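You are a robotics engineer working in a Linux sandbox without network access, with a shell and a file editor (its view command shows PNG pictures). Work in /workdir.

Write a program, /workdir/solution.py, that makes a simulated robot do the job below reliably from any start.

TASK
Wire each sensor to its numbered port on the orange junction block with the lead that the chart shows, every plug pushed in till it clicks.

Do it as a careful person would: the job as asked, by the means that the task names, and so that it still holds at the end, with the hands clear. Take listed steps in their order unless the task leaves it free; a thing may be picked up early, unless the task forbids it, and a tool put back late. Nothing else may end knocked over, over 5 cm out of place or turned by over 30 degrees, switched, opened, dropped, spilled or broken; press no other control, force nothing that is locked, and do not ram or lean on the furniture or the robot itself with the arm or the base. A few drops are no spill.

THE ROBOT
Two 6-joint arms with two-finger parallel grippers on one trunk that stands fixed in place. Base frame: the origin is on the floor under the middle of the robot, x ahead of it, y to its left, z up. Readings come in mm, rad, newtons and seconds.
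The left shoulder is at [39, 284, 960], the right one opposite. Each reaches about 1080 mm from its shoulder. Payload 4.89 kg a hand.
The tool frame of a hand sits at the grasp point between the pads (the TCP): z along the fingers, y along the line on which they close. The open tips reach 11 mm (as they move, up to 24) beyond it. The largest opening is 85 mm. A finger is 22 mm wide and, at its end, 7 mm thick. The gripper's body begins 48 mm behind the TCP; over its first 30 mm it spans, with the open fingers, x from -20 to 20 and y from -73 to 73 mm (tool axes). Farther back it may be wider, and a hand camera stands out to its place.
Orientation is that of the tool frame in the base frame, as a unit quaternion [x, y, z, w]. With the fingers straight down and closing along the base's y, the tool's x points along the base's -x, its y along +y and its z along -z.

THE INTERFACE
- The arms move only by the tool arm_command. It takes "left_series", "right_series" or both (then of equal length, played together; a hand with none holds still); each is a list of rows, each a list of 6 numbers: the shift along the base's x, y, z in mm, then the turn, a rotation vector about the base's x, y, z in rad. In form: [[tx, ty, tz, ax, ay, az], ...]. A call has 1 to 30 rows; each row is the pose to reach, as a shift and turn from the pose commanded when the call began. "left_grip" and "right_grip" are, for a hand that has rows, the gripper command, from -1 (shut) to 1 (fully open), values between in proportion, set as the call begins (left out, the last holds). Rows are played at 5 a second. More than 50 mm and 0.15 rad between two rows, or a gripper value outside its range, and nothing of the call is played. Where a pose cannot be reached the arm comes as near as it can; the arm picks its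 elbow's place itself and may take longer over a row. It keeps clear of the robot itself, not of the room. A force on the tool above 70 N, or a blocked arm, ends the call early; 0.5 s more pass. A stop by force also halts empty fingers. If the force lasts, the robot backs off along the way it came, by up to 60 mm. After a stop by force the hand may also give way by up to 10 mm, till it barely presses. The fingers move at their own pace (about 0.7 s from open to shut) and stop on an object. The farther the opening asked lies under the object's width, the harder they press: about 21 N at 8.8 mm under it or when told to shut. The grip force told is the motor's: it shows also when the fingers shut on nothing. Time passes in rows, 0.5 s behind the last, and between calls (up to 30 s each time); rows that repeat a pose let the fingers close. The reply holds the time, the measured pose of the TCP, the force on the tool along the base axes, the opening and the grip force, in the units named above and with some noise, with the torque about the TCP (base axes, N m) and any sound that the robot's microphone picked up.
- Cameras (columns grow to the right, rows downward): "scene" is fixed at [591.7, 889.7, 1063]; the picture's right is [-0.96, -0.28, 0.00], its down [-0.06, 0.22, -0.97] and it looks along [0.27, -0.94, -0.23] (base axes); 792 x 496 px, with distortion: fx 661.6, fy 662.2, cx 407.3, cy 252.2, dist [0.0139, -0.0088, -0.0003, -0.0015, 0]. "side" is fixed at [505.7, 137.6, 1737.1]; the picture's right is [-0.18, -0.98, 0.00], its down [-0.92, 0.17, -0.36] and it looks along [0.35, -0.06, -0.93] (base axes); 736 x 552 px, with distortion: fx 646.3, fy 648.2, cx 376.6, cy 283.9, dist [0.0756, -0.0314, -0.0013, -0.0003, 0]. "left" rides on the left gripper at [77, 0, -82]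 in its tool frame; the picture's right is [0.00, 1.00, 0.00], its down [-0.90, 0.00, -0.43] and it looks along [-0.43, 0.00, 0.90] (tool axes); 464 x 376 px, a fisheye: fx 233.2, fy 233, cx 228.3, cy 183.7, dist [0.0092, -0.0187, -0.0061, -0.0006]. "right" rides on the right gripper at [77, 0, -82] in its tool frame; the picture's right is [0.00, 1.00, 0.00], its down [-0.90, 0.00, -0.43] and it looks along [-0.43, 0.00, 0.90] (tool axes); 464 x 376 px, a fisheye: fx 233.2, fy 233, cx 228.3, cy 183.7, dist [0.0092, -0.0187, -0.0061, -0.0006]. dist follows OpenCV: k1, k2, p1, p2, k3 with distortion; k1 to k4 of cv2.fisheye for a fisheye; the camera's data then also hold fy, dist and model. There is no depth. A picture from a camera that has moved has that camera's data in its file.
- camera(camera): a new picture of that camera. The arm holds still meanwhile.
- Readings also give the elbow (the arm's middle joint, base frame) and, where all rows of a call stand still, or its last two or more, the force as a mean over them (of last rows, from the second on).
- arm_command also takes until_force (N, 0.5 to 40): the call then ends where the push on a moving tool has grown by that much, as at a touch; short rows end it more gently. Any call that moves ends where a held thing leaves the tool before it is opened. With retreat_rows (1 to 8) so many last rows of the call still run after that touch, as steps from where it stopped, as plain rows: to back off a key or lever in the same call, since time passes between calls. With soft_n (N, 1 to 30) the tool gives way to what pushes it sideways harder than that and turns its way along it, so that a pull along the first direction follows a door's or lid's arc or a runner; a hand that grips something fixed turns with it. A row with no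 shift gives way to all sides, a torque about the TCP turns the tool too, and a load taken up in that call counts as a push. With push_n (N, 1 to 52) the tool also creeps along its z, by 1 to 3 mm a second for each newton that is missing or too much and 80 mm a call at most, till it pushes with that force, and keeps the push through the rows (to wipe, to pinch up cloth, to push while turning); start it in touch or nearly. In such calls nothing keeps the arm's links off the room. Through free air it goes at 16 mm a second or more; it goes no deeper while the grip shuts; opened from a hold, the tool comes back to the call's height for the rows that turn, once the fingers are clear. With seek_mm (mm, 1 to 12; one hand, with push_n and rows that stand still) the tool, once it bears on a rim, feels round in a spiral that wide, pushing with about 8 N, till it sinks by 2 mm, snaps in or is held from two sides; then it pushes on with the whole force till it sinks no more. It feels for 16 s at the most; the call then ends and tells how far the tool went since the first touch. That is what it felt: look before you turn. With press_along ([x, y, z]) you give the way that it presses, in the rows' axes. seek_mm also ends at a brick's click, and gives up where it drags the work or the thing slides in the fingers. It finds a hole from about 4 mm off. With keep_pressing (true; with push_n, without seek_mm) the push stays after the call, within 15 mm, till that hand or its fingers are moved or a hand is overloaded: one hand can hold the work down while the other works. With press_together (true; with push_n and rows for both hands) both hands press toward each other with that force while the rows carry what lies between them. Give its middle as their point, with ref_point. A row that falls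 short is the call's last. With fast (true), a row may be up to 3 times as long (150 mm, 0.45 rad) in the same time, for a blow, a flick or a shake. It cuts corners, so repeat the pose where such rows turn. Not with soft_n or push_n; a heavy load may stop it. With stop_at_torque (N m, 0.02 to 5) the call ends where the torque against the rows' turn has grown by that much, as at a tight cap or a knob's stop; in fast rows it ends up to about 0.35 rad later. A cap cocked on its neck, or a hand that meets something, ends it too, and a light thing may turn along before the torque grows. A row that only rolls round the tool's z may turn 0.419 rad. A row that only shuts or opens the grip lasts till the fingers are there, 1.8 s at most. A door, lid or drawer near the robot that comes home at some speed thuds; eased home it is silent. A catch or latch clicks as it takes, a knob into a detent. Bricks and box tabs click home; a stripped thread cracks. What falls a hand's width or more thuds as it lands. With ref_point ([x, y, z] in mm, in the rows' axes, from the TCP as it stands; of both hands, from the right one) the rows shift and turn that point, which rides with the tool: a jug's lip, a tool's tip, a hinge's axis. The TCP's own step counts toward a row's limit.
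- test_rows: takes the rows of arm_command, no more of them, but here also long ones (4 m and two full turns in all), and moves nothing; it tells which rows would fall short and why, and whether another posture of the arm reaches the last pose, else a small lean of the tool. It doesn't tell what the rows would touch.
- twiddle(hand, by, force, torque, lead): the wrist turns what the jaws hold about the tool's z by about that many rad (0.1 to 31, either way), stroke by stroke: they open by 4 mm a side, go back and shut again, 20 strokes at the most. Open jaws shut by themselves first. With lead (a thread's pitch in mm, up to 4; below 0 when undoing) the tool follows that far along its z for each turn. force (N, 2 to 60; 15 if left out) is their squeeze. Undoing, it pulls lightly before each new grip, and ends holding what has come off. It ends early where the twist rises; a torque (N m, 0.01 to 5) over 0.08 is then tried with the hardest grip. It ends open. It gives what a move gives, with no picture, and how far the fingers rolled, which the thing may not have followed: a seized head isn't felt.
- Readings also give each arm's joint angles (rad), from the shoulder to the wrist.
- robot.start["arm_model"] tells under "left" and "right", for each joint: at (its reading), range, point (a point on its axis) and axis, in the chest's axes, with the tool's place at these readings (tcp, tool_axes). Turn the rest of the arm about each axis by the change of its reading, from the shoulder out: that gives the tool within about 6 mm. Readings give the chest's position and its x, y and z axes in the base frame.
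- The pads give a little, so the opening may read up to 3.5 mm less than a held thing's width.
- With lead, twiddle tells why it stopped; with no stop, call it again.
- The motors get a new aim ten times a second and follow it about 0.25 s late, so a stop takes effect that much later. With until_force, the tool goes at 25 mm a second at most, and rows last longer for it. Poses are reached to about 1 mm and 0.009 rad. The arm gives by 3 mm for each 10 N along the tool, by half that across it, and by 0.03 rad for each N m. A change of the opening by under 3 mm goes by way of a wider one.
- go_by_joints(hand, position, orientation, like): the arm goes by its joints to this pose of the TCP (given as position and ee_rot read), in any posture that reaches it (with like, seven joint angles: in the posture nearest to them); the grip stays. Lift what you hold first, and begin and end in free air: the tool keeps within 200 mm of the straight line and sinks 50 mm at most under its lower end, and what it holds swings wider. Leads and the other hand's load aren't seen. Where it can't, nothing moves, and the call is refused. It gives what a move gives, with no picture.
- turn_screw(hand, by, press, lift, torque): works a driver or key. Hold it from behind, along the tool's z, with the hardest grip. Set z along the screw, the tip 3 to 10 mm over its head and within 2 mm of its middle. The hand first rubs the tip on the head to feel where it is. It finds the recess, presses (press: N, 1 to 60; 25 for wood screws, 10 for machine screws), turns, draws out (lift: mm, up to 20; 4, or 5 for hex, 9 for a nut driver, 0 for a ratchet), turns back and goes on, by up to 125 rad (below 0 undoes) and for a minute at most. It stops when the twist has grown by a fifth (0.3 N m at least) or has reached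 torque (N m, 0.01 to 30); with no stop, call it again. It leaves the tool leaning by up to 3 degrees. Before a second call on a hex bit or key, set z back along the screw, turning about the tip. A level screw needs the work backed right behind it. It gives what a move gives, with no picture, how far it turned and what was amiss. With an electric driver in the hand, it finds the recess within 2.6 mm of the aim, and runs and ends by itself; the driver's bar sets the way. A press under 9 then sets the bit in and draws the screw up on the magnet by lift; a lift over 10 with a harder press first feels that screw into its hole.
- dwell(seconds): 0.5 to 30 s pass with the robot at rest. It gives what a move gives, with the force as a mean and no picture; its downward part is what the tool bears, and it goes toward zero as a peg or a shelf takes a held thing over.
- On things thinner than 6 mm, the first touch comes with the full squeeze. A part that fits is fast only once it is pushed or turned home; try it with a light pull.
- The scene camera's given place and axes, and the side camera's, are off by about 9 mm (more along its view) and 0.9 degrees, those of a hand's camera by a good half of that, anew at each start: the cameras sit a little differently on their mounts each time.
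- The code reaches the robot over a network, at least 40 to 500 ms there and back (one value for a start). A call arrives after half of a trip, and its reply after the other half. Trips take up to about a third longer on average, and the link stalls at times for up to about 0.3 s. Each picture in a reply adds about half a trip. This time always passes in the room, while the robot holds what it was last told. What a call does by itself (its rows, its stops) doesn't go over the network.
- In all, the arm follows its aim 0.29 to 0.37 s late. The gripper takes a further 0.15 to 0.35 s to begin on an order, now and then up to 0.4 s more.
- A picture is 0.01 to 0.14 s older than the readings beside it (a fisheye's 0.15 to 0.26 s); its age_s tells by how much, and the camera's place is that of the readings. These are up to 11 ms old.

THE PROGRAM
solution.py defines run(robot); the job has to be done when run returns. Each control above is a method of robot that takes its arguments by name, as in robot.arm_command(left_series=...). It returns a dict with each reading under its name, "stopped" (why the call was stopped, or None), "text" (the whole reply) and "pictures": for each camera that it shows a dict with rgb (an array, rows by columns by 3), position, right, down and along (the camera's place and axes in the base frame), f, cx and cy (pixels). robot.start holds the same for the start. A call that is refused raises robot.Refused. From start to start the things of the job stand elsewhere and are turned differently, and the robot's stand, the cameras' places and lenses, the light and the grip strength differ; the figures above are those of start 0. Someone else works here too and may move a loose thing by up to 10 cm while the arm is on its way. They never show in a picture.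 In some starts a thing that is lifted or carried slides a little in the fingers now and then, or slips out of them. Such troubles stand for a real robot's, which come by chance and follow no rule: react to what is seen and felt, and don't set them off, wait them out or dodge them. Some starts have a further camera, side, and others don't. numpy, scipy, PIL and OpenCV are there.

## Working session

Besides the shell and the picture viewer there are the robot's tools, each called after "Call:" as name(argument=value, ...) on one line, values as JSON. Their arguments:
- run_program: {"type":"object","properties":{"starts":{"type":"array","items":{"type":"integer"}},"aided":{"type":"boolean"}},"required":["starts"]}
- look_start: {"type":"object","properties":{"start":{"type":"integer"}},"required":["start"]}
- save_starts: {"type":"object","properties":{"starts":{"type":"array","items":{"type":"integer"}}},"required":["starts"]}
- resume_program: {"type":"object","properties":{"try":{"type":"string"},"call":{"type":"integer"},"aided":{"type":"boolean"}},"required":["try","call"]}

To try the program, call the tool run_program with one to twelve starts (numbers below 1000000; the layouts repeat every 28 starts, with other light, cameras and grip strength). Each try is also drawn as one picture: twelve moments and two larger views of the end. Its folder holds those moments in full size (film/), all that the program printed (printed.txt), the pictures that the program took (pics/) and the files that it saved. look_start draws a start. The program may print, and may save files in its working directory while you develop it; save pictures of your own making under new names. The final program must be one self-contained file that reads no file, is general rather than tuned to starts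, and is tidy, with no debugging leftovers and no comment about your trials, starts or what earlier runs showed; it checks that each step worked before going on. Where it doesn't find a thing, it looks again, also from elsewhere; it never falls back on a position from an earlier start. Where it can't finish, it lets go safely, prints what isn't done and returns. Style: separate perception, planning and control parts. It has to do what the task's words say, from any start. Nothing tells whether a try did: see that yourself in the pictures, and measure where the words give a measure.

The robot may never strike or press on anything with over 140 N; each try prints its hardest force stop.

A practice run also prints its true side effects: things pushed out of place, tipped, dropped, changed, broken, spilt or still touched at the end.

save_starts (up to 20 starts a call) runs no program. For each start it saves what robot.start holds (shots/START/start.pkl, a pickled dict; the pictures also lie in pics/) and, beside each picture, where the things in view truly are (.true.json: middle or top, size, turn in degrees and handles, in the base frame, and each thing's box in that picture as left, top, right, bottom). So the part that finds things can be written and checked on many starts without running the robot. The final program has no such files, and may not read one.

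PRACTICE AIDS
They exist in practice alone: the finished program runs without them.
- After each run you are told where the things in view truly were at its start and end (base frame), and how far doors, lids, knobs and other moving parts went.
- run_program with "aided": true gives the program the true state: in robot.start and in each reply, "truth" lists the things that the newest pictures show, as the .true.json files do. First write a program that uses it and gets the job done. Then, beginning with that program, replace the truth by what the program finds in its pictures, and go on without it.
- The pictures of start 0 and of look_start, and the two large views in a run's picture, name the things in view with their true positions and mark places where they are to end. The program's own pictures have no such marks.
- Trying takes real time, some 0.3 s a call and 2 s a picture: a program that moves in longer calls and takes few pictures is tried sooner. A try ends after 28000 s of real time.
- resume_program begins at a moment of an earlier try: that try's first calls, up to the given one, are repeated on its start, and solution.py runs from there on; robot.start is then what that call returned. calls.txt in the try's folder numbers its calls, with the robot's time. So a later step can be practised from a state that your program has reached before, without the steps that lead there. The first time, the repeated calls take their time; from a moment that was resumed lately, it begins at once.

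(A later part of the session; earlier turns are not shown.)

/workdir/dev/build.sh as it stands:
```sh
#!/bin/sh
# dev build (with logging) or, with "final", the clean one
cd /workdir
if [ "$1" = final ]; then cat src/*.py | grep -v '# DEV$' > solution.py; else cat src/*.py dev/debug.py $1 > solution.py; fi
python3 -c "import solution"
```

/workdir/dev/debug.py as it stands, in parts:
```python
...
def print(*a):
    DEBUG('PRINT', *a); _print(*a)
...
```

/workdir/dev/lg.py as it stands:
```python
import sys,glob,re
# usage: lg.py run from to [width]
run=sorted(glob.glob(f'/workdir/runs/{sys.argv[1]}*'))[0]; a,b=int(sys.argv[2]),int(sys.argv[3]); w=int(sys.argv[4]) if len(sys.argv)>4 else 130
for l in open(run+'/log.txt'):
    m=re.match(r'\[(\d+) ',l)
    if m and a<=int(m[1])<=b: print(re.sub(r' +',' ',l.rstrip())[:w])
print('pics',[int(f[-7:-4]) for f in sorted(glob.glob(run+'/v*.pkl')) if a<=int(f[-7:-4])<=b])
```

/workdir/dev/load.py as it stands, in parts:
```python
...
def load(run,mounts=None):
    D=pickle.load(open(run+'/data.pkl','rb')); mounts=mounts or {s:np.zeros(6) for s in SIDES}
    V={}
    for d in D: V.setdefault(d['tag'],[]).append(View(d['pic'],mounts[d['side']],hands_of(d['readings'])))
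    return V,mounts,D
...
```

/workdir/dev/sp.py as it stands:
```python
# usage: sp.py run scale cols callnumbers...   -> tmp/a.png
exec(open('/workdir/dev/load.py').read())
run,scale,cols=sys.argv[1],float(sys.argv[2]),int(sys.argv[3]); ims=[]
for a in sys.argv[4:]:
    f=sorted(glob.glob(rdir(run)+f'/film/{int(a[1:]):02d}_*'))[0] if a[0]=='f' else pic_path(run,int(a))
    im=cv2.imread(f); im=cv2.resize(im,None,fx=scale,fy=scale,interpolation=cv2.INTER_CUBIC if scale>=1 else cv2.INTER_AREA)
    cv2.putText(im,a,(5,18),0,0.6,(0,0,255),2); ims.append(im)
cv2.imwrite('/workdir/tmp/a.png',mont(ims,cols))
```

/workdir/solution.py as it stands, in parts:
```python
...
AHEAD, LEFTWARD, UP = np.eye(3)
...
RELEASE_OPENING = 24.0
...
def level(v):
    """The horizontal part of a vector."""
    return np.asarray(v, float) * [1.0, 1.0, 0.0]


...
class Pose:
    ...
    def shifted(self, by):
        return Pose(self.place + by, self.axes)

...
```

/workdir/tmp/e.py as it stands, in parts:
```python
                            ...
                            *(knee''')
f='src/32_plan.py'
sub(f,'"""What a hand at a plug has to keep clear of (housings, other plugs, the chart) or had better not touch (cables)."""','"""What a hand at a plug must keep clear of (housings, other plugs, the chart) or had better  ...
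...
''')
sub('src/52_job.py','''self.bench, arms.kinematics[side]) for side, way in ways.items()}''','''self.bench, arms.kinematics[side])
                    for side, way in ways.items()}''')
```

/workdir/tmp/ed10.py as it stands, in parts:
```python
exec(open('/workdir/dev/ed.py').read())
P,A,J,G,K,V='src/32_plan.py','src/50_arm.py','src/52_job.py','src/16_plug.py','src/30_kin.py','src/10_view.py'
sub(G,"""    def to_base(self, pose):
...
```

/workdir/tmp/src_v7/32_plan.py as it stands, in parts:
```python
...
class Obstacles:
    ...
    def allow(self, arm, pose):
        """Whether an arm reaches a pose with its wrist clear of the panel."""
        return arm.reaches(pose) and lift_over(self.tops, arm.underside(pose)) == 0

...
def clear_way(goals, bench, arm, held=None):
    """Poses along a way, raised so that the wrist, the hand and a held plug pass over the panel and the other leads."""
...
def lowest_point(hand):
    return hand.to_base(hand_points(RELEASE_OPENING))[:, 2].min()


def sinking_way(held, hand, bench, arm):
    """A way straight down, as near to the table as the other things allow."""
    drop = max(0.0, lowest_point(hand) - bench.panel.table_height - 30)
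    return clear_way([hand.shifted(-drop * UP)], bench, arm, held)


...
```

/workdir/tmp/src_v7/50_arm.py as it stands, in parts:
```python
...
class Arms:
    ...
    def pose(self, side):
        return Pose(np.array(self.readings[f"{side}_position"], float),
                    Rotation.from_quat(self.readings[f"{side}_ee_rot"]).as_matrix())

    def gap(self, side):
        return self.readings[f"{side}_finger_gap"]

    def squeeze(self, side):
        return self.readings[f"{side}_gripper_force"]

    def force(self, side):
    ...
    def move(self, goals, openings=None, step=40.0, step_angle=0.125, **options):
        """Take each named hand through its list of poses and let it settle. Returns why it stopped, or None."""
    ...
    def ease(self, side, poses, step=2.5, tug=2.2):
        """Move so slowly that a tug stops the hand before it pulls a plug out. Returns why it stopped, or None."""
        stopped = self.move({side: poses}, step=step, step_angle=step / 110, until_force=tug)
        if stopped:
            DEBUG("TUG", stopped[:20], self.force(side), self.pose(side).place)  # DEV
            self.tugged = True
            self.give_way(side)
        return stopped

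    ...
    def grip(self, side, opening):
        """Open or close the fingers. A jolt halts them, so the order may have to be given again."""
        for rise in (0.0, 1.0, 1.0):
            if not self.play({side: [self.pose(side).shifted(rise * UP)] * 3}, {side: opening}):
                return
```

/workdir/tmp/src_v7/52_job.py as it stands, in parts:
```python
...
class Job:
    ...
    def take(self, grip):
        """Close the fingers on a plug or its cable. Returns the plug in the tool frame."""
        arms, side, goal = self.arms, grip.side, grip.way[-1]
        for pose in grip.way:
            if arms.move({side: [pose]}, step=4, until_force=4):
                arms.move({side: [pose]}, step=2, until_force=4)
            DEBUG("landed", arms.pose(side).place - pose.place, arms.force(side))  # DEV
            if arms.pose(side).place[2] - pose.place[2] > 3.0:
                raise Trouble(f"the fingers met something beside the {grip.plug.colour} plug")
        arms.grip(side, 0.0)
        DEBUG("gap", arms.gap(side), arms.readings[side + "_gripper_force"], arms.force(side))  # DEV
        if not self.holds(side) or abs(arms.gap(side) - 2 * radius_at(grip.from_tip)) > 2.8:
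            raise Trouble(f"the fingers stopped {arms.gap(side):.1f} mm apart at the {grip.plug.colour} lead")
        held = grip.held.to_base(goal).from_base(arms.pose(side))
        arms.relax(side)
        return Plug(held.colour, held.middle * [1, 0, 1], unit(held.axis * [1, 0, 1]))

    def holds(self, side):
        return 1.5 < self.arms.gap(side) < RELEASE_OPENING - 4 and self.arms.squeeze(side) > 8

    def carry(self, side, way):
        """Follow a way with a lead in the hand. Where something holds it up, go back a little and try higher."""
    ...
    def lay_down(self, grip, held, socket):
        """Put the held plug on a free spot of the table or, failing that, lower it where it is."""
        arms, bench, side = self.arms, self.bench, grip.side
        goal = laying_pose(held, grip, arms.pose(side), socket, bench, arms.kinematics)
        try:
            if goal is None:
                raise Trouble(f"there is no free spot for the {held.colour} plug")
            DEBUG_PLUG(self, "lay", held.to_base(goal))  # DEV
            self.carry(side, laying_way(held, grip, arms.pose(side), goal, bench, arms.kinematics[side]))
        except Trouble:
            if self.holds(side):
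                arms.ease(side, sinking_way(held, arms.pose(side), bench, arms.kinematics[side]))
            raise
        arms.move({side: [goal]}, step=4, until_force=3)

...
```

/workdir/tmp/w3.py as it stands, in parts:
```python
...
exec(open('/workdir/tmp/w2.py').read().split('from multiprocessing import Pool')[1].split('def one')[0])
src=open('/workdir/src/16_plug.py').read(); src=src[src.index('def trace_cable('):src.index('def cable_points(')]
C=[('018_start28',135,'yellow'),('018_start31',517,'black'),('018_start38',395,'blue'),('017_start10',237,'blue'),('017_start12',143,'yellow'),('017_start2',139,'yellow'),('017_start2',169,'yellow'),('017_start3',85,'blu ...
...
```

```bash
cd /workdir; cat src/16_plug.py | sed -n 1,400p
```

```text
# ---- Plugs and cables ----------------------------------------------------------------

LIKELY, SURE = 0.3, 0.48
TRACE_STEP = 8.0


@dataclass(eq=False)
class Plug:
    """A plug with its axis toward the tip. `cable` holds points of its cable, a trace step apart.

    Of a seated plug, `rise` is how far above its seat it last appeared."""
    colour: str
    middle: np.ndarray
    axis: np.ndarray
    likeness: float = 0.0
    cable: np.ndarray = field(default_factory=lambda: np.empty((0, 3)))
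    rise: float = None

    def point(self, from_tip):
        return self.middle + np.multiply.outer(PLUG_LENGTH / 2 - from_tip, self.axis)

    @property
    def tip(self):
        return self.point(0.0)

    @property
    def axes(self):
        return frame(self.axis, UP if abs(self.axis[2]) < 0.9 else AHEAD)

    def rings(self, from_tip, radius):
        """Points round the plug's axis at some distances from its tip."""
        return joined(self.point(np.asarray(from_tip))[:, None] + ring_points([radius], 8) @ self.axes.T)

    def to_base(self, pose):
        return Plug(self.colour, pose.to_base(self.middle), pose.axes @ self.axis, self.likeness)

    def from_base(self, pose):
        return Plug(self.colour, pose.from_base(self.middle), self.axis @ pose.axes, self.likeness)


def seated_plug(colour, socket):
    return Plug(colour, socket + (PLUG_LENGTH / 2 - PIN_END) * UP, -UP)


def presence(views, plug):
    """How surely the views show a plug at its place, from 0 to 1. Other cables may hide a good part of it."""
    body = plug.point(np.arange(NUT_END + 3, PLUG_LENGTH + 1, 2.0))
    shares = [np.percentile(view.sample(view.colour_map(plug.colour), body), 75)
              for view in views if view.shows(body).all()]
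    DEBUG_THERE(plug, shares)  # DEV
    return np.mean(shares) if shares else 0.5


def plug_pattern():
    """Spots on and beside a plug, as rows of: distance from the tip, radius there, offset to the side,
    and the weights with which the lead's colour and black speak for a plug at that spot."""
    def spots(lengths, radius, offsets, colour, black):
        cells = [(length, radius, s * offset) for length, offset, s in product(lengths, offsets, (-1, 1))]
        return [(*cell, colour / len(cells), black / len(cells)) for cell in cells]

    body, relief, pin = (27, 31, 35, 39, 43), (50, 53, 56), (1.6, 4.5, 7)
    return np.array(
        spots(body, PLUG_RADIUS, (1.5, 4.0), 0.20, 0)
        + spots(body, PLUG_RADIUS, (5.7,), 0.20, 0)
        + spots(body, 0, (8.3, 9.5), -0.36, 0)
        + spots((NUT_END + 1.4,), PLUG_RADIUS, (1.5, 4.5), 0.14, 0)
        + spots((NUT_END - 1.4, NUT_END - 4), PLUG_RADIUS, (1.5, 4.5), -0.22, 0)
        + spots(relief, 3.6, (2.3,), 0.14, 0)
        + spots(relief, 0, (5.2,), -0.14, 0)
        + spots(pin, PIN_RADIUS, (0.8, 2.7), 0, 0.24)
        + spots((PIN_END - 1.4,), PLUG_RADIUS, (1.5,), 0, 0.08)
        + spots((PIN_END + 1.6, PIN_END + 5), PLUG_RADIUS, (1.5,), -0.05, -0.10)
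        + spots(pin[:2], 0, (5.4,), 0, -0.14)
        + spots((-3.0,), 0, (1.5,), -0.05, -0.08))


PLUG_PATTERN = plug_pattern()


def pattern_points(middles, axes, sights):
    """Where the pattern's spots lie for each of many plugs, seen along the given sight lines."""
    from_tip, radius, offset = PLUG_PATTERN.T[:3]
    sideways = unit(np.cross(axes, sights))
    local = np.column_stack([PLUG_LENGTH / 2 - from_tip, offset, np.sqrt(np.maximum(radius ** 2 - offset ** 2, 0))])
    return middles[:, None] + local @ np.stack([axes, sideways, np.cross(axes, sideways)], axis=1)


def plug_likeness(view, maps, middles, axes, weights=PLUG_PATTERN[:, 3:]):
    """How much each of many plugs agrees with a view's maps of the lead's colour and of black."""
    values = view.sample(maps, pattern_points(middles, axes, middles - view.pose.place))
    return (values * weights).sum(axis=(1, 2))


def plug_maps(view, colour):
    return np.dstack([view.colour_map(colour), view.colour_map("black")])


def shown_weights(view, plug):
    """The pattern's weights, less those of the spots that a hand hides."""
    points = pattern_points(plug.middle[None], plug.axis[None], plug.middle - view.pose.place)[0]
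    return PLUG_PATTERN[:, 3:] * view.shows(points)[:, None]


def climb(score, spread, rounds=9, count=160):
    """The offsets from zero that give the highest score, by sampling ever closer round the best ones."""
    random = np.random.default_rng(0)
    best, shape = np.zeros(len(spread)), np.diag(np.square(spread))
    for _ in range(rounds):
        offsets = np.vstack([best, random.multivariate_normal(best, shape, count)])
        leaders = offsets[np.argsort(-score(offsets))[:count // 10]]
        shape = 0.25 * shape + 0.75 * (leaders - best).T @ (leaders - best) / len(leaders)
        best = leaders[:count // 20].mean(axis=0)
    return best


def fit_plug(views, plug, resting_height):
    """The plug near a guess that agrees best with the views: flat on the table, unless they speak against that."""
    outline = plug.point(np.array([2.0, NUT_END, BODY_END]))
    views = [view for view in views if view.shows(outline).all()]
    if not views:
        return Plug(plug.colour, plug.middle, plug.axis)
    sights = np.array([plug.middle - view.pose.place for view in views])
    shares = (1 - (unit(sights) @ plug.axis) ** 2) / np.linalg.norm(sights, axis=1)
    looks = [(view, plug_maps(view, plug.colour), share * shown_weights(view, plug))
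             for view, share in zip(views, shares / shares.sum())]
    across = plug.axes[:, :2]

    def free(offsets):
        middles, axes = plug.middle + offsets[:, :3], unit(plug.axis + offsets[:, 3:] @ across.T)
        middles[:, 2] = np.maximum(middles[:, 2], resting_height + 16 * np.abs(axes[:, 2]))
        return middles, axes

    def flat(offsets):
        sight = sights[np.argmax(shares)]
        middle = plug.middle + sight * (resting_height - plug.middle[2]) / sight[2]
        return middle + level(offsets), unit(level(plug.axis + offsets[:, 2:] * across[:, 1]))

    def best(poses, spread):
        def likeness(offsets):
            return sum(plug_likeness(view, maps, *poses(offsets), weights) for view, maps, weights in looks)

        top = climb(likeness, spread)[None]
        middles, axes = poses(top)
        return Plug(plug.colour, middles[0], axes[0], float(likeness(top)[0]))

    lying, raised = best(flat, [2.5, 2.5, 0.12]), best(free, [2.5, 2.5, 3.0, 0.2, 0.12])
    return raised if len(views) > 1 and raised.likeness > lying.likeness + 0.05 else lying


def seat_rise(views, plug):
    """How far above its seat a seated plug appears. Only a change of this, seen from the same places, is exact."""
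    rises, from_tip = np.arange(-3.0, 12.0, 0.25), PLUG_PATTERN[:, :1]
    middles, axes = plug.middle + np.outer(rises, UP), np.tile(plug.axis, (len(rises), 1))
    likeness = sum(plug_likeness(view, plug_maps(view, plug.colour), middles, axes,
                                 shown_weights(view, plug) * (from_tip > NUT_END - 5))
                   * np.linalg.norm(level(unit(plug.middle - view.pose.place))) ** 2 for view in views)
    return rises[np.argmax(likeness)]


def fit_held_plug(own_view, side_view, hand, held):
    """The plug between the fingers, in the tool frame, from the hand's own camera and one at its side."""
    across, expected_tip = np.cross(LEFTWARD, held.axis), held.tip
    own_weights = PLUG_PATTERN[:, 3:] * ((PLUG_PATTERN[:, 1] > 0) | (PLUG_PATTERN[:, 0] < PIN_END))[:, None]
    maps = [plug_maps(view, held.colour) for view in (own_view, side_view)]
    for spread in ([4.5, 2.5, 0.15, 1.0, 0.07], [1.0, 1.0, 0.05, 0.4, 0.025]):
        weights = [own_weights, shown_weights(side_view, held.to_base(hand))]

        def poses(offsets, start=held):
            return (start.middle + offsets[:, [0, 1, 3]] @ np.array([start.axis, across, LEFTWARD]),
                    unit(start.axis + offsets[:, [2, 4]] @ np.array([across, LEFTWARD])))

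        def likeness(offsets):
            middles, axes = poses(offsets)
            return sum(plug_likeness(view, both, hand.to_base(middles), axes @ hand.axes.T, weight)
                       for view, both, weight in zip((own_view, side_view), maps, weights))

        def score(offsets):
            middles, axes = poses(offsets)
            slips = np.linalg.norm(middles + PLUG_LENGTH / 2 * axes - expected_tip, axis=1)
            return likeness(offsets) - 0.025 * np.clip(slips - 1, 0, 6)

        top = climb(score, spread, rounds=12, count=300)[None]
        middles, axes = poses(top)
        held = Plug(held.colour, middles[0], axes[0], float(likeness(top)[0] / np.maximum(weights, 0).sum()))
    return held


def plug_guesses(view, others, colour, bench):
    """Plugs that one view suggests: level ones at the thick spots of the colour, at the height the others bear out."""
    maps, *other_maps = (plug_maps(each, colour) * each.clear[..., None] for each in (view, *others))
    floor = Pose(bench.panel.block.place + UP * (PLUG_RADIUS - SOCKET_HEIGHT), bench.panel.block.axes)
    grid = plane_grid(floor, np.arange(-700.0, 700, 2), np.arange(-220.0, 440, 2))
    thickness = cv2.GaussianBlur(view.sample(maps[..., 0], grid), (0, 0), 2.0)
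    spots = peaks(thickness - cv2.GaussianBlur(thickness, (0, 0), 6.0), 7, 0.25)[:40]
    headings = ring_points([1.0], 30)[0]
    axes = np.repeat(headings, 4, axis=0)
    ahead = axes * np.tile([1.0, 5.0, 9.0, 13.0], len(headings))[:, None]
    rises = np.arange(0.0, 70, 2.5)
    for row, column in spots:
        middles = grid[row, column] + ahead
        likeness = plug_likeness(view, maps, middles, axes)
        best = np.argmax(likeness)
        if likeness[best] < 0.22:
            continue
        sight = view.pose.place - middles[best]
        places = middles[best] + np.outer(rises, sight / sight[2])
        support = sum(np.maximum(plug_likeness(other, both, places, np.tile(axes[best], (len(rises), 1))), 0)
                      for other, both in zip(others, other_maps))
        yield Plug(colour, places[np.argmax(support - 0.001 * rises)], axes[best], likeness[best])


def find_plugs(views, colour, bench):
    """The loose plugs of a colour, the surest first."""
    guesses = [guess for view in views
               for guess in plug_guesses(view, [other for other in views if other is not view], colour, bench)]
    tried, found = [], []
    for guess in sorted(guesses, key=lambda plug: -plug.likeness):
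        if len(tried) < 8 and bench.is_free(guess.point(GRIP_SPOT)) and not any(
                np.linalg.norm(guess.middle - old.middle) < 7 and guess.axis @ old.axis > 0.9 for old in tried):
            tried.append(guess)
    for plug in sorted((fit_plug(views, guess, bench.plug_height) for guess in tried), key=lambda p: -p.likeness):
        if (plug.likeness > LIKELY and all(np.linalg.norm(plug.middle - old.middle) > 12 for old in found)
                and all(np.linalg.norm(plug.middle - seated.middle) > 30 for seated in bench.seated_of(colour))):
            found.append(plug)
    return found


def cable_maps(view, colour, plugs):
    """A view's map of a cable's colour, and one of where that counts: not on the hands, on the lead's own plugs
    or where another plug may hide the cable."""
    own, others, amount = view.clear.copy(), view.clear.copy(), view.colour_map(colour)
    for plug in plugs:
        view.blank(own if plug.colour == colour else others, plug.rings([0.0, BODY_END + 2], PLUG_RADIUS + 2))
    return np.dstack([np.sqrt(cv2.GaussianBlur(amount, (0, 0), 0.7)), own * np.maximum(others, amount)])


def cable_support(views, maps, points):
    """How well the views agree that a cable runs through each point. Far ones may miss it; one is not enough."""
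    amounts, shown = np.moveaxis([view.sample(both, points) for view, both in zip(views, maps)], -1, 0)
    nearness = [ramp(np.linalg.norm(points - view.pose.place, axis=-1), 750, 400) for view in views]
    amounts, weights = amounts * (shown > 0.5), np.maximum(amounts, nearness) * (shown > 0.5)
    return ((amounts - 0.27 * weights).sum(axis=0) - 0.73 * amounts.max(axis=0) - 0.1) / (weights.sum(axis=0) + 1)


def trace_cable(views, plug, bench):
    """The course of a cable from a plug on: the smooth line on which the views agree best, as far as they show it.

    If both ends of the lead are known, it is followed to its middle. The search goes further, to bridge a gap."""
    table_height = bench.panel.table_height
    count = int((0.53 if len(bench.ends_of(plug.colour)) > 1 else 1.0) * CABLE_LENGTH / TRACE_STEP)
    maps = [cable_maps(view, plug.colour, bench.plugs) for view in views]
    bends = joined([np.zeros(3), ring_points([0.09, 0.22, 0.4, 0.65], 8)])
    kinks = joined([np.zeros(3), ring_points([1.1, 2.1], 6)]) @ plug.axes.T
    paths, directions = np.tile(plug.point(PLUG_LENGTH), (len(kinks), 1, 1)), turn(kinks) @ -plug.axis
    totals = -0.25 * np.linalg.norm(kinks, axis=1, keepdims=True)
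    for _ in range(count + 7):
        sideways = unit(np.cross(directions, UP + 0.01 * AHEAD))
        axes = np.stack([sideways, np.cross(directions, sideways), directions], axis=1)
        points = paths[:, -1, None] + TRACE_STEP * unit(directions[:, None] + bends @ axes)
        points[..., 2] = np.maximum(points[..., 2], table_height + CABLE_RADIUS)
        support = cable_support(views, maps, points)
        apart = np.linalg.norm((paths[:, -1:] - paths[:, :-4]) * [1.0, 1.0, 0.5], axis=-1)
        support[apart.min(axis=1, initial=np.inf) < 11] = -0.1
        lying = points[..., 2] < table_height + 3
        scores = totals[:, -1:] + support - 0.35 * np.square(bends).sum(axis=1) + 0.04 * lying
        order = np.argsort(-scores.ravel())
        points = points.reshape(-1, 3)
        kept = order[np.sort(np.unique(np.rint(points[order] / 2.2), axis=0, return_index=True)[1])[:200]]
        parents = kept // len(bends)
        directions = unit(points[kept] - paths[parents, -1])
        paths = np.concatenate([paths[parents], points[kept, None]], axis=1)
        totals = np.column_stack([totals[parents], scores.ravel()[kept]])
    return paths[0, :min(count, np.argmax(totals[0])) + 1]


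def cable_points(cables):
    """The points of several traced cables, filled in to one for every 2 mm."""
    return joined(np.linspace(cable[:-1], cable[1:], int(TRACE_STEP / 2), endpoint=False) for cable in cables)


def area_distance(plugs, points):
    """How far points lie, seen from above, outside the area that some plugs and their cables span."""
    corners = joined([*(plug.tip for plug in plugs), *(plug.cable for plug in plugs)])
    hull = cv2.convexHull(corners[:, :2].astype(np.float32))
    return np.array([-cv2.pointPolygonTest(hull, (float(x), float(y)), True) for x, y, _ in joined([points])])


def passes_under(plug, lead, least_depth):
    """Whether a plug or its cable lies under the cable of another lead, given as its plugs."""
    own = joined([plug.point(np.arange(0.0, PLUG_LENGTH, 3)), cable_points([plug.cable])])
    offsets = cable_points(end.cable for end in lead)[:, None] - own
    return bool(np.any((np.linalg.norm(offsets[..., :2], axis=-1) < 3) & (offsets[..., 2] > least_depth)))


@dataclass
class Bench:
    """What is known of the things on the table. The doubtful plugs are seated ones that may not be quite home."""
    panel: Panel
    chart: Chart
    seated: list = field(default_factory=list)
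    loose: list = field(default_factory=list)
    doubtful: list = field(default_factory=list)

    @property
    def plugs(self):
        return self.seated + self.loose

    def seated_of(self, colour):
        return [plug for plug in self.seated if plug.colour == colour]

    def loose_of(self, colour):
        return [plug for plug in self.loose if plug.colour == colour]

    def ends_of(self, colour):
        return self.seated_of(colour) + self.loose_of(colour)

    @property
    def loops(self):
        """The two plugs of each wired lead."""
        return [self.seated_of(wire.colour) for wire in self.chart.wires if not self.open_sockets(wire)]

    def open_sockets(self, wire):
        return [socket for socket in wire.sockets
                if all(np.linalg.norm(level(plug.middle - socket)) > 10 for plug in self.seated)]

    @property
    def missing(self):
        """The number of plugs that are not accounted for."""
        return 2 * len(self.chart.wires) - len(self.plugs)

    def check_seats(self, views, tugged):
        """Forget the plugs that have left their sockets. Doubt those that stand in theirs without a click and,
        after a tug, those that may have risen."""
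        seats = [seated_plug(wire.colour, socket) for wire in self.chart.wires for socket in self.open_sockets(wire)]
        unheard = [plug for plug in seats if presence(views, plug) > 0.75]
        self.seated = [plug for plug in self.seated if presence(views, plug) > 0.45] + unheard
        doubted, self.doubtful = self.doubtful + unheard, []
        for plug in self.seated:
            before, plug.rise = plug.rise, seat_rise(views, plug)
            if plug in doubted or (tugged and (before is None or plug.rise - before > 1.4)):
                self.doubtful.append(plug)

    def trace_cables(self, views):
        for plug in self.plugs:
            plug.cable = trace_cable(views, plug, self)

    @property
    def plug_height(self):
        return self.panel.table_height + PLUG_RADIUS

    @property
    def housings(self):
        """Boxes round the block, its caps, the sensors and the plate under them."""
        def box(place, shift, half):
            return Box(Pose(place + axes @ shift, axes), np.array(half, float))

        block, axes = self.panel.block, self.panel.block.axes
        along = block.from_base(self.panel.sockets)[:, 0]
        return [box(block.place, (0, -7, -20), (BLOCK_LENGTH / 2, 31, 20)),
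                box(block.place, ((along.min() + along.max()) / 2, -17, -40), (np.ptp(along) / 2 + 58, 48, 6)),
                *(box(cap, (0, 0, 5), (8, 8, 5)) for cap in self.panel.caps),
                *(box(socket, (0, -6, -20), (15, 22, 20)) for socket in self.panel.sensors.values())]

    def is_free(self, points):
        """Whether points lie outside the housings and the chart."""
        clear = [box.distance(points) > 1.5 for box in self.housings]
        return np.all(clear, axis=0) & (self.chart.board.distance(points) > 4)
```

```bash
cd /workdir; ls runs/023_start56 | head -20; grep -n "" runs/023_start56/calls.txt | sed -n '244,249p;720,723p' | cut -c1-400; grep -n "" runs/023_start58/calls.txt | sed -n '468,483p' | cut -c1-400; cat dev/debug.py; cat dev/mk.py
```

```text
calls.txt
film
film.png
h053.pkl
h105.pkl
h201.pkl
h281.pkl
h332.pkl
h419.pkl
h473.pkl
h528.pkl
h624.pkl
h678.pkl
h758.pkl
h845.pkl
h900.pkl
log.txt
pics
printed.txt
s030.pkl
244:244 687.2 s arm_command
245:245 692.0 s arm_command
246:246 697.0 s arm_command
247:247 698.7 s arm_command
248:248 703.4 s arm_command
249:249 708.0 s arm_command
720:720 2087.6 s arm_command
721:721 2091.5 s arm_command
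722:722 2093.3 s arm_command
723:723 2098.7 s arm_command
468:468 1523.0 s arm_command
469:469 1525.3 s arm_command
470:470 1529.2 s arm_command
471:471 1534.2 s arm_command
472:472 1539.1 s arm_command
473:473 1541.3 s arm_command
474:474 1545.6 s arm_command
475:475 1550.6 s arm_command
476:476 1555.6 s arm_command
477:477 1557.8 s arm_command
478:478 1561.4 s arm_command
479:479 1566.4 s arm_command
480:480 1570.8 s arm_command
481:481 1572.7 s arm_command
482:482 1576.5 s arm_command
483:483 1576.9 s camera


# ---- development aids ----
import pickle, time as _time
_S = dict(n=0, truth=None, calls=0, job=None, t0=_time.time())
_print = print
def DEBUG(*a):
    j = _S['job']
    with open('log.txt', 'a') as f:
        _print(f"[{_S['calls']} {j.arms.readings['clock'] if j else 0:.0f}s]", *[np.round(x, 2) if isinstance(x, (float, np.ndarray, np.floating)) else x for x in a], file=f)
def print(*a):
    DEBUG('PRINT', *a); _print(*a)
class _Spy:
    def __init__(s, robot, job): s._r = robot; s._j = job
    def __getattr__(s, k):
        v = getattr(s._r, k)
        if k in ('start', 'Refused'): return v
        def f(**kw):
            _S['calls'] += 1
            r = v(**kw)
            if k == 'camera':
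                _S['truth'] = r.get('truth'); pic = dict(r['pictures'][kw['camera']]); pic.pop('rgb')
                pickle.dump(dict(side=kw['camera'], pic=pic, truth=r.get('truth'), readings={a: b for a, b in s._j.arms.readings.items() if a not in ('pictures', 'truth', 'text')}), open(f"v{_S['calls']:03d}.pkl", 'wb'))
                _S.setdefault('pics', []).append(_S['calls']); _S.setdefault('truths', []).append(r.get('truth') or [])
            elif r.get('heard'): DEBUG('heard', r['heard'])
            return r
        return f
def true_plugs(T):
    out = []
    for t in T or []:
        if 'plug' in t['name']:
            col = t['name'].split()[0]; c = np.array(t['centre']); a = None
            for L in T:
                if L['name'] == col + ' lead':
                    cs = np.array(L['corners']); d = np.abs(np.linalg.norm(cs - c, axis=1) - 27.5)
                    if d.min() < 1.5: a = unit(c - cs[np.argmin(d)])
            out.append((col, c, a, t))
    return out
def _err(plug, T=None):
    T = [t for t in true_plugs(T or _S['truth']) if t[0] == plug.colour]
    if not T: return ''
    _, c, a, t = min(T, key=lambda t: np.linalg.norm(t[1] - plug.middle))
    return f"err {(plug.middle - c).round(1)} tilt {np.degrees(angle_between(plug.axis, -UP)):.0f}/{t['tilt']}" + (f" ang {np.degrees(angle_between(a, plug.axis)):.0f}" if a is not None else '')
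def _where(job, p):
    l = job.bench.panel.block.from_base(p.middle)
    return f"{p.colour[:3]}({l[0]:.0f},{l[1]:.0f},{l[2] + 33:.0f};{np.degrees(np.arctan2(p.axis[1], p.axis[0])):.0f}){p.likeness:.2f}"
def DEBUG_START(job):
    _S['job'] = job; job.arms.robot = _Spy(job.arms.robot, job)
def DEBUG_SURVEY(job):
    T = sum(_S['truths'][-len(job.views):], []); o = []
    for p in job.bench.loose:
        d = [np.linalg.norm(t[1] - p.middle) for t in true_plugs(T) if t[0] == p.colour]
        o.append(_where(job, p) + (f'!{min(d):.0f}' if d and min(d) > 3 else ''))
    DEBUG('survey', len(job.views), *o)
    b = job.bench; pl = lambda L: [(p.colour, p.middle, p.axis, p.likeness) for p in L]; P = b.panel
    pickle.dump(dict(mounts=job.mounts, pics=_S['pics'][-len(job.views):], seated=pl(b.seated), loose=pl(b.loose),
        panel=((P.block.place, P.block.axes), P.ports, P.sensors, P.caps), board=(b.chart.board.pose.place, b.chart.board.pose.axes),
        wires=[(w.colour, w.sockets) for w in b.chart.wires], efforts={k: (v.steps, v.failures) for k, v in job.efforts.items()}), open(f"s{_S['calls']:03d}.pkl", 'wb'))
def DEBUG_PLUG(job, tag, p): DEBUG(tag, _where(job, p), _err(p))
def _grip(g): return f"cost {g.cost:.1f} at {g.from_tip:.0f} open {g.opening:.0f} pitch {np.degrees(angle_between(g.held.axis, UP)):.0f} yaw {np.degrees(angle_between(g.held.to_base(g.way[-1]).axis, g.plug.axis)):.0f} roll {np.degrees(g.way[-1].axes[2, 1]):.0f}" + ' NUDGE' * (len(g.way) == 3)
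def DEBUG_STEP(job, s):
    DEBUG('STEP', s.grip.side, _where(job, s.plug), s.action.upper(), '' if s.socket is None else int(round(job.bench.panel.block.from_base(s.socket)[0])), _grip(s.grip))
def DEBUG_GRIP(job, g): DEBUG('grip', _grip(g))
def DEBUG_THERE(p, shares):
    if len(shares) < 2 or 0.25 < np.mean(shares) < 0.85: DEBUG('THERE', p.colour, p.middle.round(), np.array(shares))
def DEBUG_HELD(job, side, held, seen):
    P = job.arms.pose(side)
    DEBUG(f"held {seen.likeness:.2f} dtip", P.axes @ (seen.tip - held.tip), f"dang {np.degrees(angle_between(held.axis, seen.axis)):.1f}", 'prior', _err(held.to_base(P)), 'seen', _err(seen.to_base(P)), 'F', job.arms.force(side))
    pickle.dump(dict(mounts=job.mounts, pics=_S['pics'][-2:], side=side, held=(held.colour, held.middle, held.axis)), open(f"h{_S['calls']:03d}.pkl", 'wb'))
def DEBUG_LOOK(job): [job.view(s) for s in SIDES]
def DEBUG_END(job): DEBUG('real', round(_time.time() - _S['t0']), 'cpu', round(_time.process_time()))
# usage: mk.py RUN n 'code' : builds a solution.py that restores the bench of survey n and runs the code (for resume_program)
exec(open('/workdir/dev/load.py').read())
import base64
run,n,code=sys.argv[1],int(sys.argv[2]),sys.argv[3]
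B,V,S=bench_of(run,n); B.trace_cables(V)
S['cables']=[p.cable for p in B.plugs]; S['rises']=[seat_rise(V,p) for p in B.seated]
open('/workdir/tmp/extra.py','w').write(f'''

def run(robot):
    import base64
    S = pickle.loads(base64.b64decode({base64.b64encode(pickle.dumps(S))!r})); b, ports, sens, caps = S['panel']
    job = Job(robot); DEBUG_START(job); arms = job.arms; job.mounts = S['mounts']
    B = job.bench = Bench(Panel(Pose(*b), ports, [], sens, caps), Chart(Box(Pose(*S['board']), CHART_HALF_SIZE), [Wire(*w) for w in S['wires']]), [Plug(*p) for p in S['seated']], [Plug(*p) for p in S['loose']])
    for p, c in zip(B.plugs, S['cables']): p.cable = c
    for p, c in zip(B.seated, S['rises']): p.rise = c
    def seat(colour, x): B.seated.append(seated_plug(colour, min(B.panel.sockets, key=lambda s: abs(B.panel.block.from_base(s)[0] - x))))
    def steps(k):
        for _ in range(k):
            job.survey(); s = next_step(B, arms.kinematics, job.efforts)
            if s is None: return
            DEBUG_STEP(job, s); job.do(s)
    {code}
    DEBUG_LOOK(job)
''')
os.system('sh /workdir/dev/build.sh tmp/extra.py')
```

```bash
cd /workdir; grep -h "TUG" runs/023_*/log.txt runs/018_*/log.txt | cut -c1-140; python3 - <<'E'
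import pickle,glob
for n in (256,257,259):
    try:
        d=pickle.load(open(f'/workdir/runs/023_start56/v{n}.pkl','rb')); print(n,d['readings'].keys()); break
    except Exception as e: print(e)
E
python3 dev/sp.py 023_start58 1.4 2 459 461 483 484
```

```text
[246 697s] TUG stopped in row 20 (l [ 0.2 -0.4 -0.1] [858.1 199.4 841.2]
[373 1053s] TUG stopped in row 15 (l [0.9 0.3 0.6] [973.6 171.9 808.9]
[721 2092s] TUG stopped in row 17 (r [-0.6 -0.4  0.1] [966.3 -23.7 849.1]
[752 2178s] TUG stopped in row 14 (r [-0.6  0.4  0. ] [780.9 -96.5 863.7]
[154 450s] TUG stopped in row 20 (r [ 2.2  0.3 -0.3] [ 551.2 -170.   854.3]
[469 1525s] TUG stopped in row 7 (ri [-0.4 -1.2 -0.8] [ 848.6 -130.2  890.3]
[473 1541s] TUG stopped in row 7 (ri [-0.5  0.3 -1. ] [ 838.1 -155.4  920.3]
[477 1558s] TUG stopped in row 7 (ri [-1.  0. -1.] [ 839.  -156.8  918.4]
[482 1576s] TUG stopped in row 15 (r [-0.8  0.2 -0.7] [ 837.3 -154.1  918.6]
[102 269s] TUG stopped in row 8 (le [-0.7 -0.6 -0.6] [826.1 154.4 862.8]
[158 435s] TUG stopped in row 18 (r [1.  0.7 0.3] [ 556.1 -170.   853. ]
256 dict_keys(['stopped', 'clock', 'left_position', 'left_ee_rot', 'left_wrist_force', 'left_torque', 'left_finger_gap', 'left_gripper_force', 'left_joint angles', 'left_elbow', 'right_position', 'right_ee_rot', 'right_wrist_force', 'right_torque', 'right_finger_gap', 'right_gripper_force', 'right_joint angles', 'right_elbow', "left joints allow a turn about the tool's z of", "right joints allow a turn about the tool's z of", 'chest position', 'chest axes'])
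```

View /workdir/tmp/a.png

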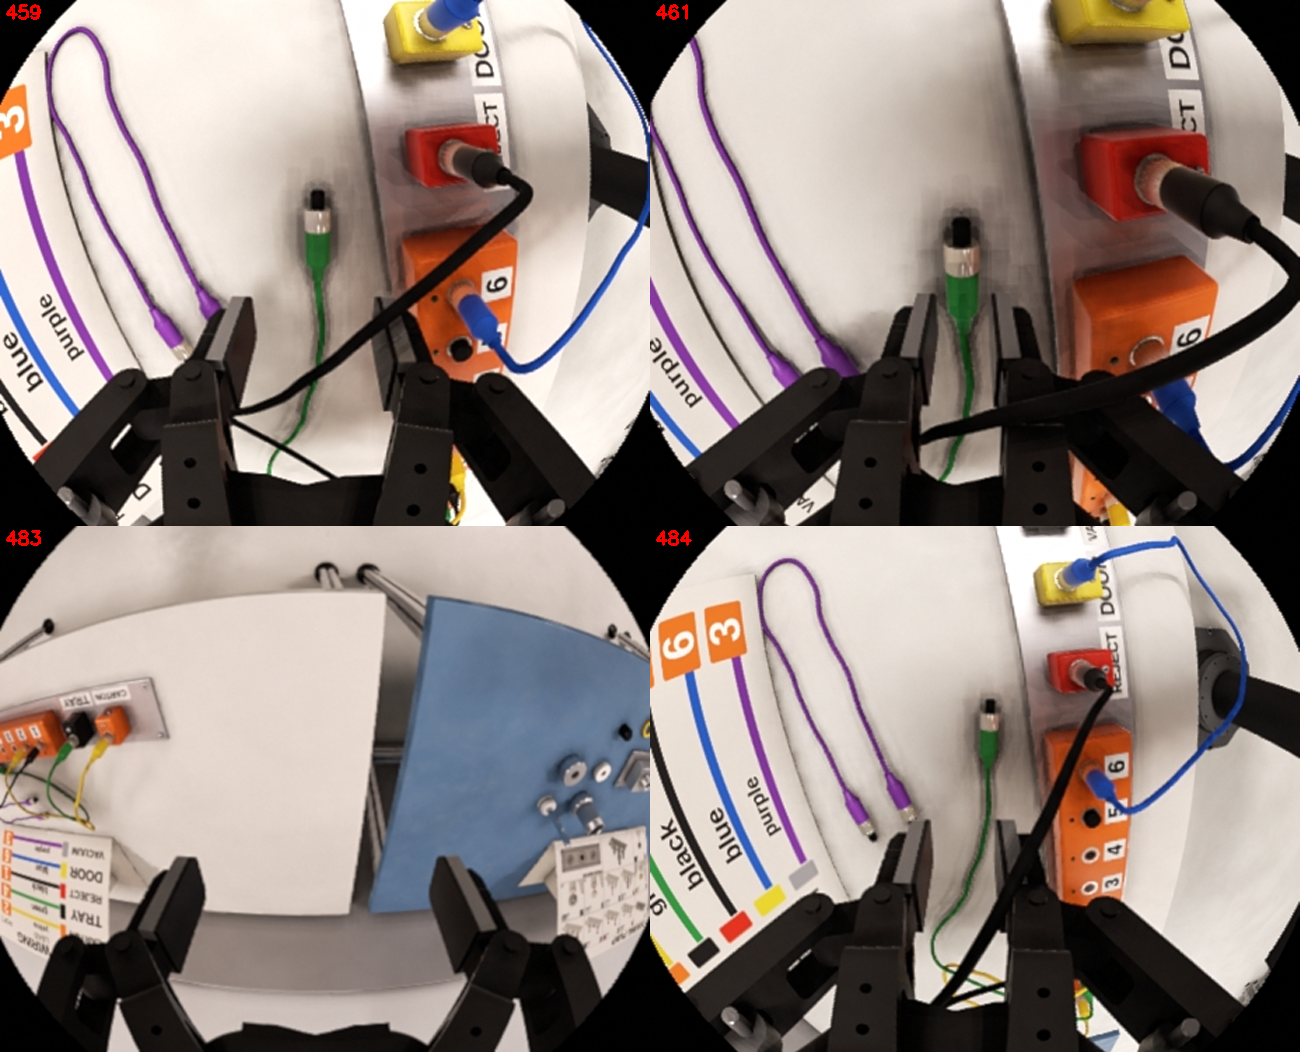

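```bash
cd /workdir; cat dev/ed.py; python3 - <<'E'
import re
def sub(f,a,b,n=1):
    p='/workdir/src/'+f; s=open(p).read(); assert s.count(a)>=1,(f,a); assert n==0 or s.count(a)==n,(s.count(a),a); open(p,'w').write(s.replace(a,b))
sub('32_plan.py','''def sinking_way(held, hand, bench, arm):
    """A way straight down, as near to the table as the other things allow."""
    drop = max(0.0, lowest_point(hand) - bench.panel.table_height - 30)
    return clear_way([hand.shifted(-drop * UP)], bench, arm, held)
''','''def returning_way(held, grip, hand, bench, arm):
    """A way back to where the held lead was taken."""
    goal = grip.way[-1]
    return [*clear_way([hand, Pose(level(goal.place) + hand.place * UP, goal.axes)], bench, arm, held), goal]
''')
sub('52_job.py','sinking_way(held, arms.pose(side)','returning_way(held, grip, arms.pose(side)')
sub('52_job.py','failing that, lower it where it is','failing that, back where it was taken')
sub('52_job.py','''    def holds(self, side):
        return 1.5 < self.arms.gap(side) < RELEASE_OPENING - 4 and self.arms.squeeze(side) > 8

''','')
sub('52_job.py','self.holds(','arms.holds(',0)
sub('50_arm.py','''    def squeeze(self, side):
        return self.readings[f"{side}_gripper_force"]
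''','''    def holds(self, side):
        return 1.5 < self.gap(side) < RELEASE_OPENING - 4 and self.readings[f"{side}_gripper_force"] > 8
''')
sub('50_arm.py','''        stopped = self.move({side: poses}, step=step, step_angle=step / 110, until_force=tug)
        if stopped:
''','''        loaded = self.holds(side)
        stopped = self.move({side: poses}, step=step, step_angle=step / 110, until_force=tug)
        if stopped and self.holds(side) == loaded:
''')
E
grep -n "holds\|squeeze" src/*.py; python3 dev/mk.py 023_start58 455 'steps(1)'; python3 -m pyflakes solution.py 2>/dev/null | head
```

```text
def sub(f,a,b,n=1):
    s=open(f).read()
    assert s.count(a)>=1,(f,'missing',a[:60])
    assert n==0 or s.count(a)==n,(f,'count',s.count(a),a[:60])
    open(f,'w').write(s.replace(a,b))
def between(f,a,b,new):
    s=open(f).read(); i=s.index(a); j=s.index(b,i+1) if b else len(s)
    open(f,'w').write(s[:i]+new+s[j:])
src/16_plug.py:9:    """A plug with its axis toward the tip. `cable` holds points of its cable, a trace step apart.
src/32_plan.py:232:    """The best heading for a hand that holds a plug in its seat, or None if arm or fingertips cannot get there."""
src/50_arm.py:25:    def holds(self, side):
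src/50_arm.py:72:        loaded = self.holds(side)
src/50_arm.py:74:        if stopped and self.holds(side) == loaded:
src/52_job.py:145:        if not arms.holds(side) or abs(arms.gap(side) - 2 * radius_at(grip.from_tip)) > 2.8:
src/52_job.py:152:        """Follow a way with a lead in the hand. Where something holds it up, go back a little and try higher."""
src/52_job.py:157:            if not arms.holds(side):
src/52_job.py:178:            if arms.holds(side):
src/52_job.py:227:        if depth() < -3.5 or not arms.holds(side):
src/52_job.py:231:        if not clicked and depth() < 3 and arms.holds(side):
src/52_job.py:235:            if not clicked and 2 < depth() < 14 and arms.holds(side):
src/52_job.py:264:            if arms.holds(side):
src/52_job.py:274:        if stopped or not arms.holds(side):
```

Call:
resume_program(try="023_start58", call=455, aided=true)

```text
start 58: the program ran to its end; ended at 1672 s after 63 calls; force stops 0; side effects: none; picture: runs/024_start58/film.png
truly, at the start (base frame, mm): yellow lead middle [909.0, 123.0, 743.0]; yellow plug middle [908.0, -22.0, 747.0], turned -148.0 degrees; yellow plug middle [944.0, 4.0, 747.0], turned -146.0 degrees; green lead middle [852.0, -381.0, 743.0]; green plug middle [834.0, -237.0, 747.0], turned 175.0 degrees; green plug middle [879.0, -238.0, 747.0], turned 175.0 degrees; black lead middle [831.0, 328.0, 743.0]; black plug middle [844.0, 183.0, 747.0], turned -168.0 degrees; black plug middle [887.0, 194.0, 747.0], turned -170.0 degrees; blue lead middle [851.0, -121.0, 743.0]; blue plug middle [815.0, 15.0, 747.0], turned -173.0 degrees; blue plug middle [860.0, 22.0, 747.0], turned -173.0 degrees; purple lead middle [953.0, -243.0, 743.0]; purple plug middle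 [905.0, -106.0, 747.0], turned -171.0 degrees; purple plug middle [949.0, -98.0, 747.0], turned -172.0 degrees
truly, at the end (base frame, mm): yellow lead middle [830.0, 114.0, 831.0]; yellow plug middle [750.0, 220.0, 797.0], turned -180.0 degrees; yellow plug middle [750.0, 40.0, 797.0], turned 179.0 degrees; green lead middle [853.0, 45.0, 785.0]; green plug middle [837.0, -159.0, 747.0], turned 170.0 degrees; green plug middle [750.0, 155.0, 797.0], turned 0.0 degrees; black lead middle [820.0, -68.0, 834.0]; black plug middle [750.0, 80.0, 797.0], turned 90.0 degrees; black plug middle [751.0, -194.0, 799.0], turned 161.0 degrees; blue lead middle [670.0, -215.0, 813.0]; blue plug middle [749.0, -260.0, 797.0], turned 1.0 degrees; blue plug middle [750.0, -120.0, 797.0], turned -91.0 degrees; purple lead middle [953.0, -243.0, 743.0]; purple plug middle [905.0, -106.0, 747.0], turned -170.0 degrees; purple plug middle [949.0, -98.0, 747.0], turned -172.0 degrees; wiring chart middle [1096.0, -141.0, 873.0], turned -92.0 degrees
Trying again: the right hand was held up.
```

```bash
cd /workdir; python3 dev/lg.py 024_start58 0 100 200; python3 - <<'E'
import pickle,glob
for run in ('024_start58','023_start58'):
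  for f in sorted(glob.glob(f'/workdir/runs/{run}/v*.pkl')):
    n=int(f[-7:-4])
    if run[:3]=='023' and not 450<n<530: continue
    d=pickle.load(open(f,'rb'))
    print(run,n,[ (t['centre'],t['tilt']) for t in d['truth'] if t['name']=='black plug' and t['centre'][1]<0])
E
```

```text
[12 1461s] survey 8 pur(86,155,0;101)0.71 pur(78,199,0;101)0.66 gre(136,74,0;-102)0.66
[12 1461s] STEP right gre(136,74,0;-102)0.66 LAY DOWN 20 cost 4.6 at 33 open 20 pitch 89 yaw 0 roll 0 NUDGE
[16 1500s] close 0.90 gre(136,74,0;-102)0.71 err [-1.1 0.3 0.9] tilt 90/90 ang 1
[18 1516s] close 0.88 gre(136,74,0;-102)0.75 err [-1.1 0.2 0.9] tilt 90/90 ang 1
[19 1518s] grip cost 4.6 at 33 open 20 pitch 89 yaw 0 roll 0 NUDGE
[20 1520s] landed [ 0.2 -0.21 1.56] [ 0.2 -0.5 0.2]
[22 1524s] landed [-0.16 0.73 -0.44] [-0.8 0. -0.4]
[23 1526s] landed [0.99 0.12 0.41] [-0.4 0.2 0.3]
[24 1528s] gap 14.4 40.6 [-0.25 0.15 0.35]
[24 1528s] lay gre(-20,160,7;-51)0.00 err [ 84.5 156.4 8. ] tilt 99/90 ang 50
[27 1540s] TUG stopped in row 8 (ri [-2.3 -0.8 -1.4] [ 850.3 -128.5 890.9]
[32 1558s] TUG stopped in row 7 (ri [-0.4 -0.7 -0.6] [ 839.2 -155.2 918.1]
[36 1575s] TUG stopped in row 7 (ri [-1.8 -0.2 -1.6] [ 838.7 -155.1 917.4]
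[43 1603s] PRINT Trying again: the right hand was held up.
[48 1622s] TUG stopped in row 8 (ri [ 0. -0.2 -1. ] [ 838.5 -154.6 929.7]
pics [2, 3, 5, 6, 8, 9, 11, 12, 16, 18, 49, 50, 62, 63]
024_start58 2 [([750.0, -195.0, 797.0], 1)]
024_start58 3 [([750.0, -195.0, 797.0], 1)]
024_start58 5 [([750.0, -195.0, 797.0], 1)]
024_start58 6 [([750.0, -195.0, 797.0], 1)]
024_start58 8 [([750.0, -195.0, 797.0], 1)]
024_start58 9 [([750.0, -195.0, 797.0], 1)]
024_start58 11 [([750.0, -195.0, 797.0], 1)]
024_start58 12 [([750.0, -195.0, 797.0], 1)]
024_start58 16 [([750.0, -195.0, 797.0], 1)]
024_start58 18 [([750.0, -195.0, 797.0], 1)]
024_start58 49 [([752.0, -194.0, 798.0], 6)]
024_start58 50 [([752.0, -194.0, 798.0], 6)]
024_start58 62 [([751.0, -194.0, 799.0], 3)]
024_start58 63 [([751.0, -194.0, 799.0], 3)]
023_start58 451 [([750.0, -195.0, 797.0], 1)]
023_start58 452 [([750.0, -195.0, 797.0], 1)]
023_start58 454 [([750.0, -195.0, 797.0], 1)]
023_start58 455 [([750.0, -195.0, 797.0], 1)]
023_start58 459 [([750.0, -195.0, 797.0], 1)]
023_start58 461 [([750.0, -195.0, 797.0], 1)]
023_start58 483 [([752.0, -195.0, 798.0], 5)]
023_start58 484 [([752.0, -195.0, 798.0], 5)]
023_start58 497 [([751.0, -195.0, 798.0], 3)]
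023_start58 498 [([751.0, -195.0, 798.0], 3)]
023_start58 500 [([751.0, -195.0, 798.0], 3)]
023_start58 501 [([751.0, -195.0, 798.0], 3)]
023_start58 503 [([751.0, -195.0, 798.0], 3)]
023_start58 504 [([751.0, -195.0, 798.0], 3)]
023_start58 506 [([751.0, -195.0, 798.0], 3)]
023_start58 507 [([751.0, -195.0, 798.0], 3)]
023_start58 522 [([751.0, -195.0, 849.0], 2)]
023_start58 523 [([751.0, -195.0, 849.0], 2)]
```

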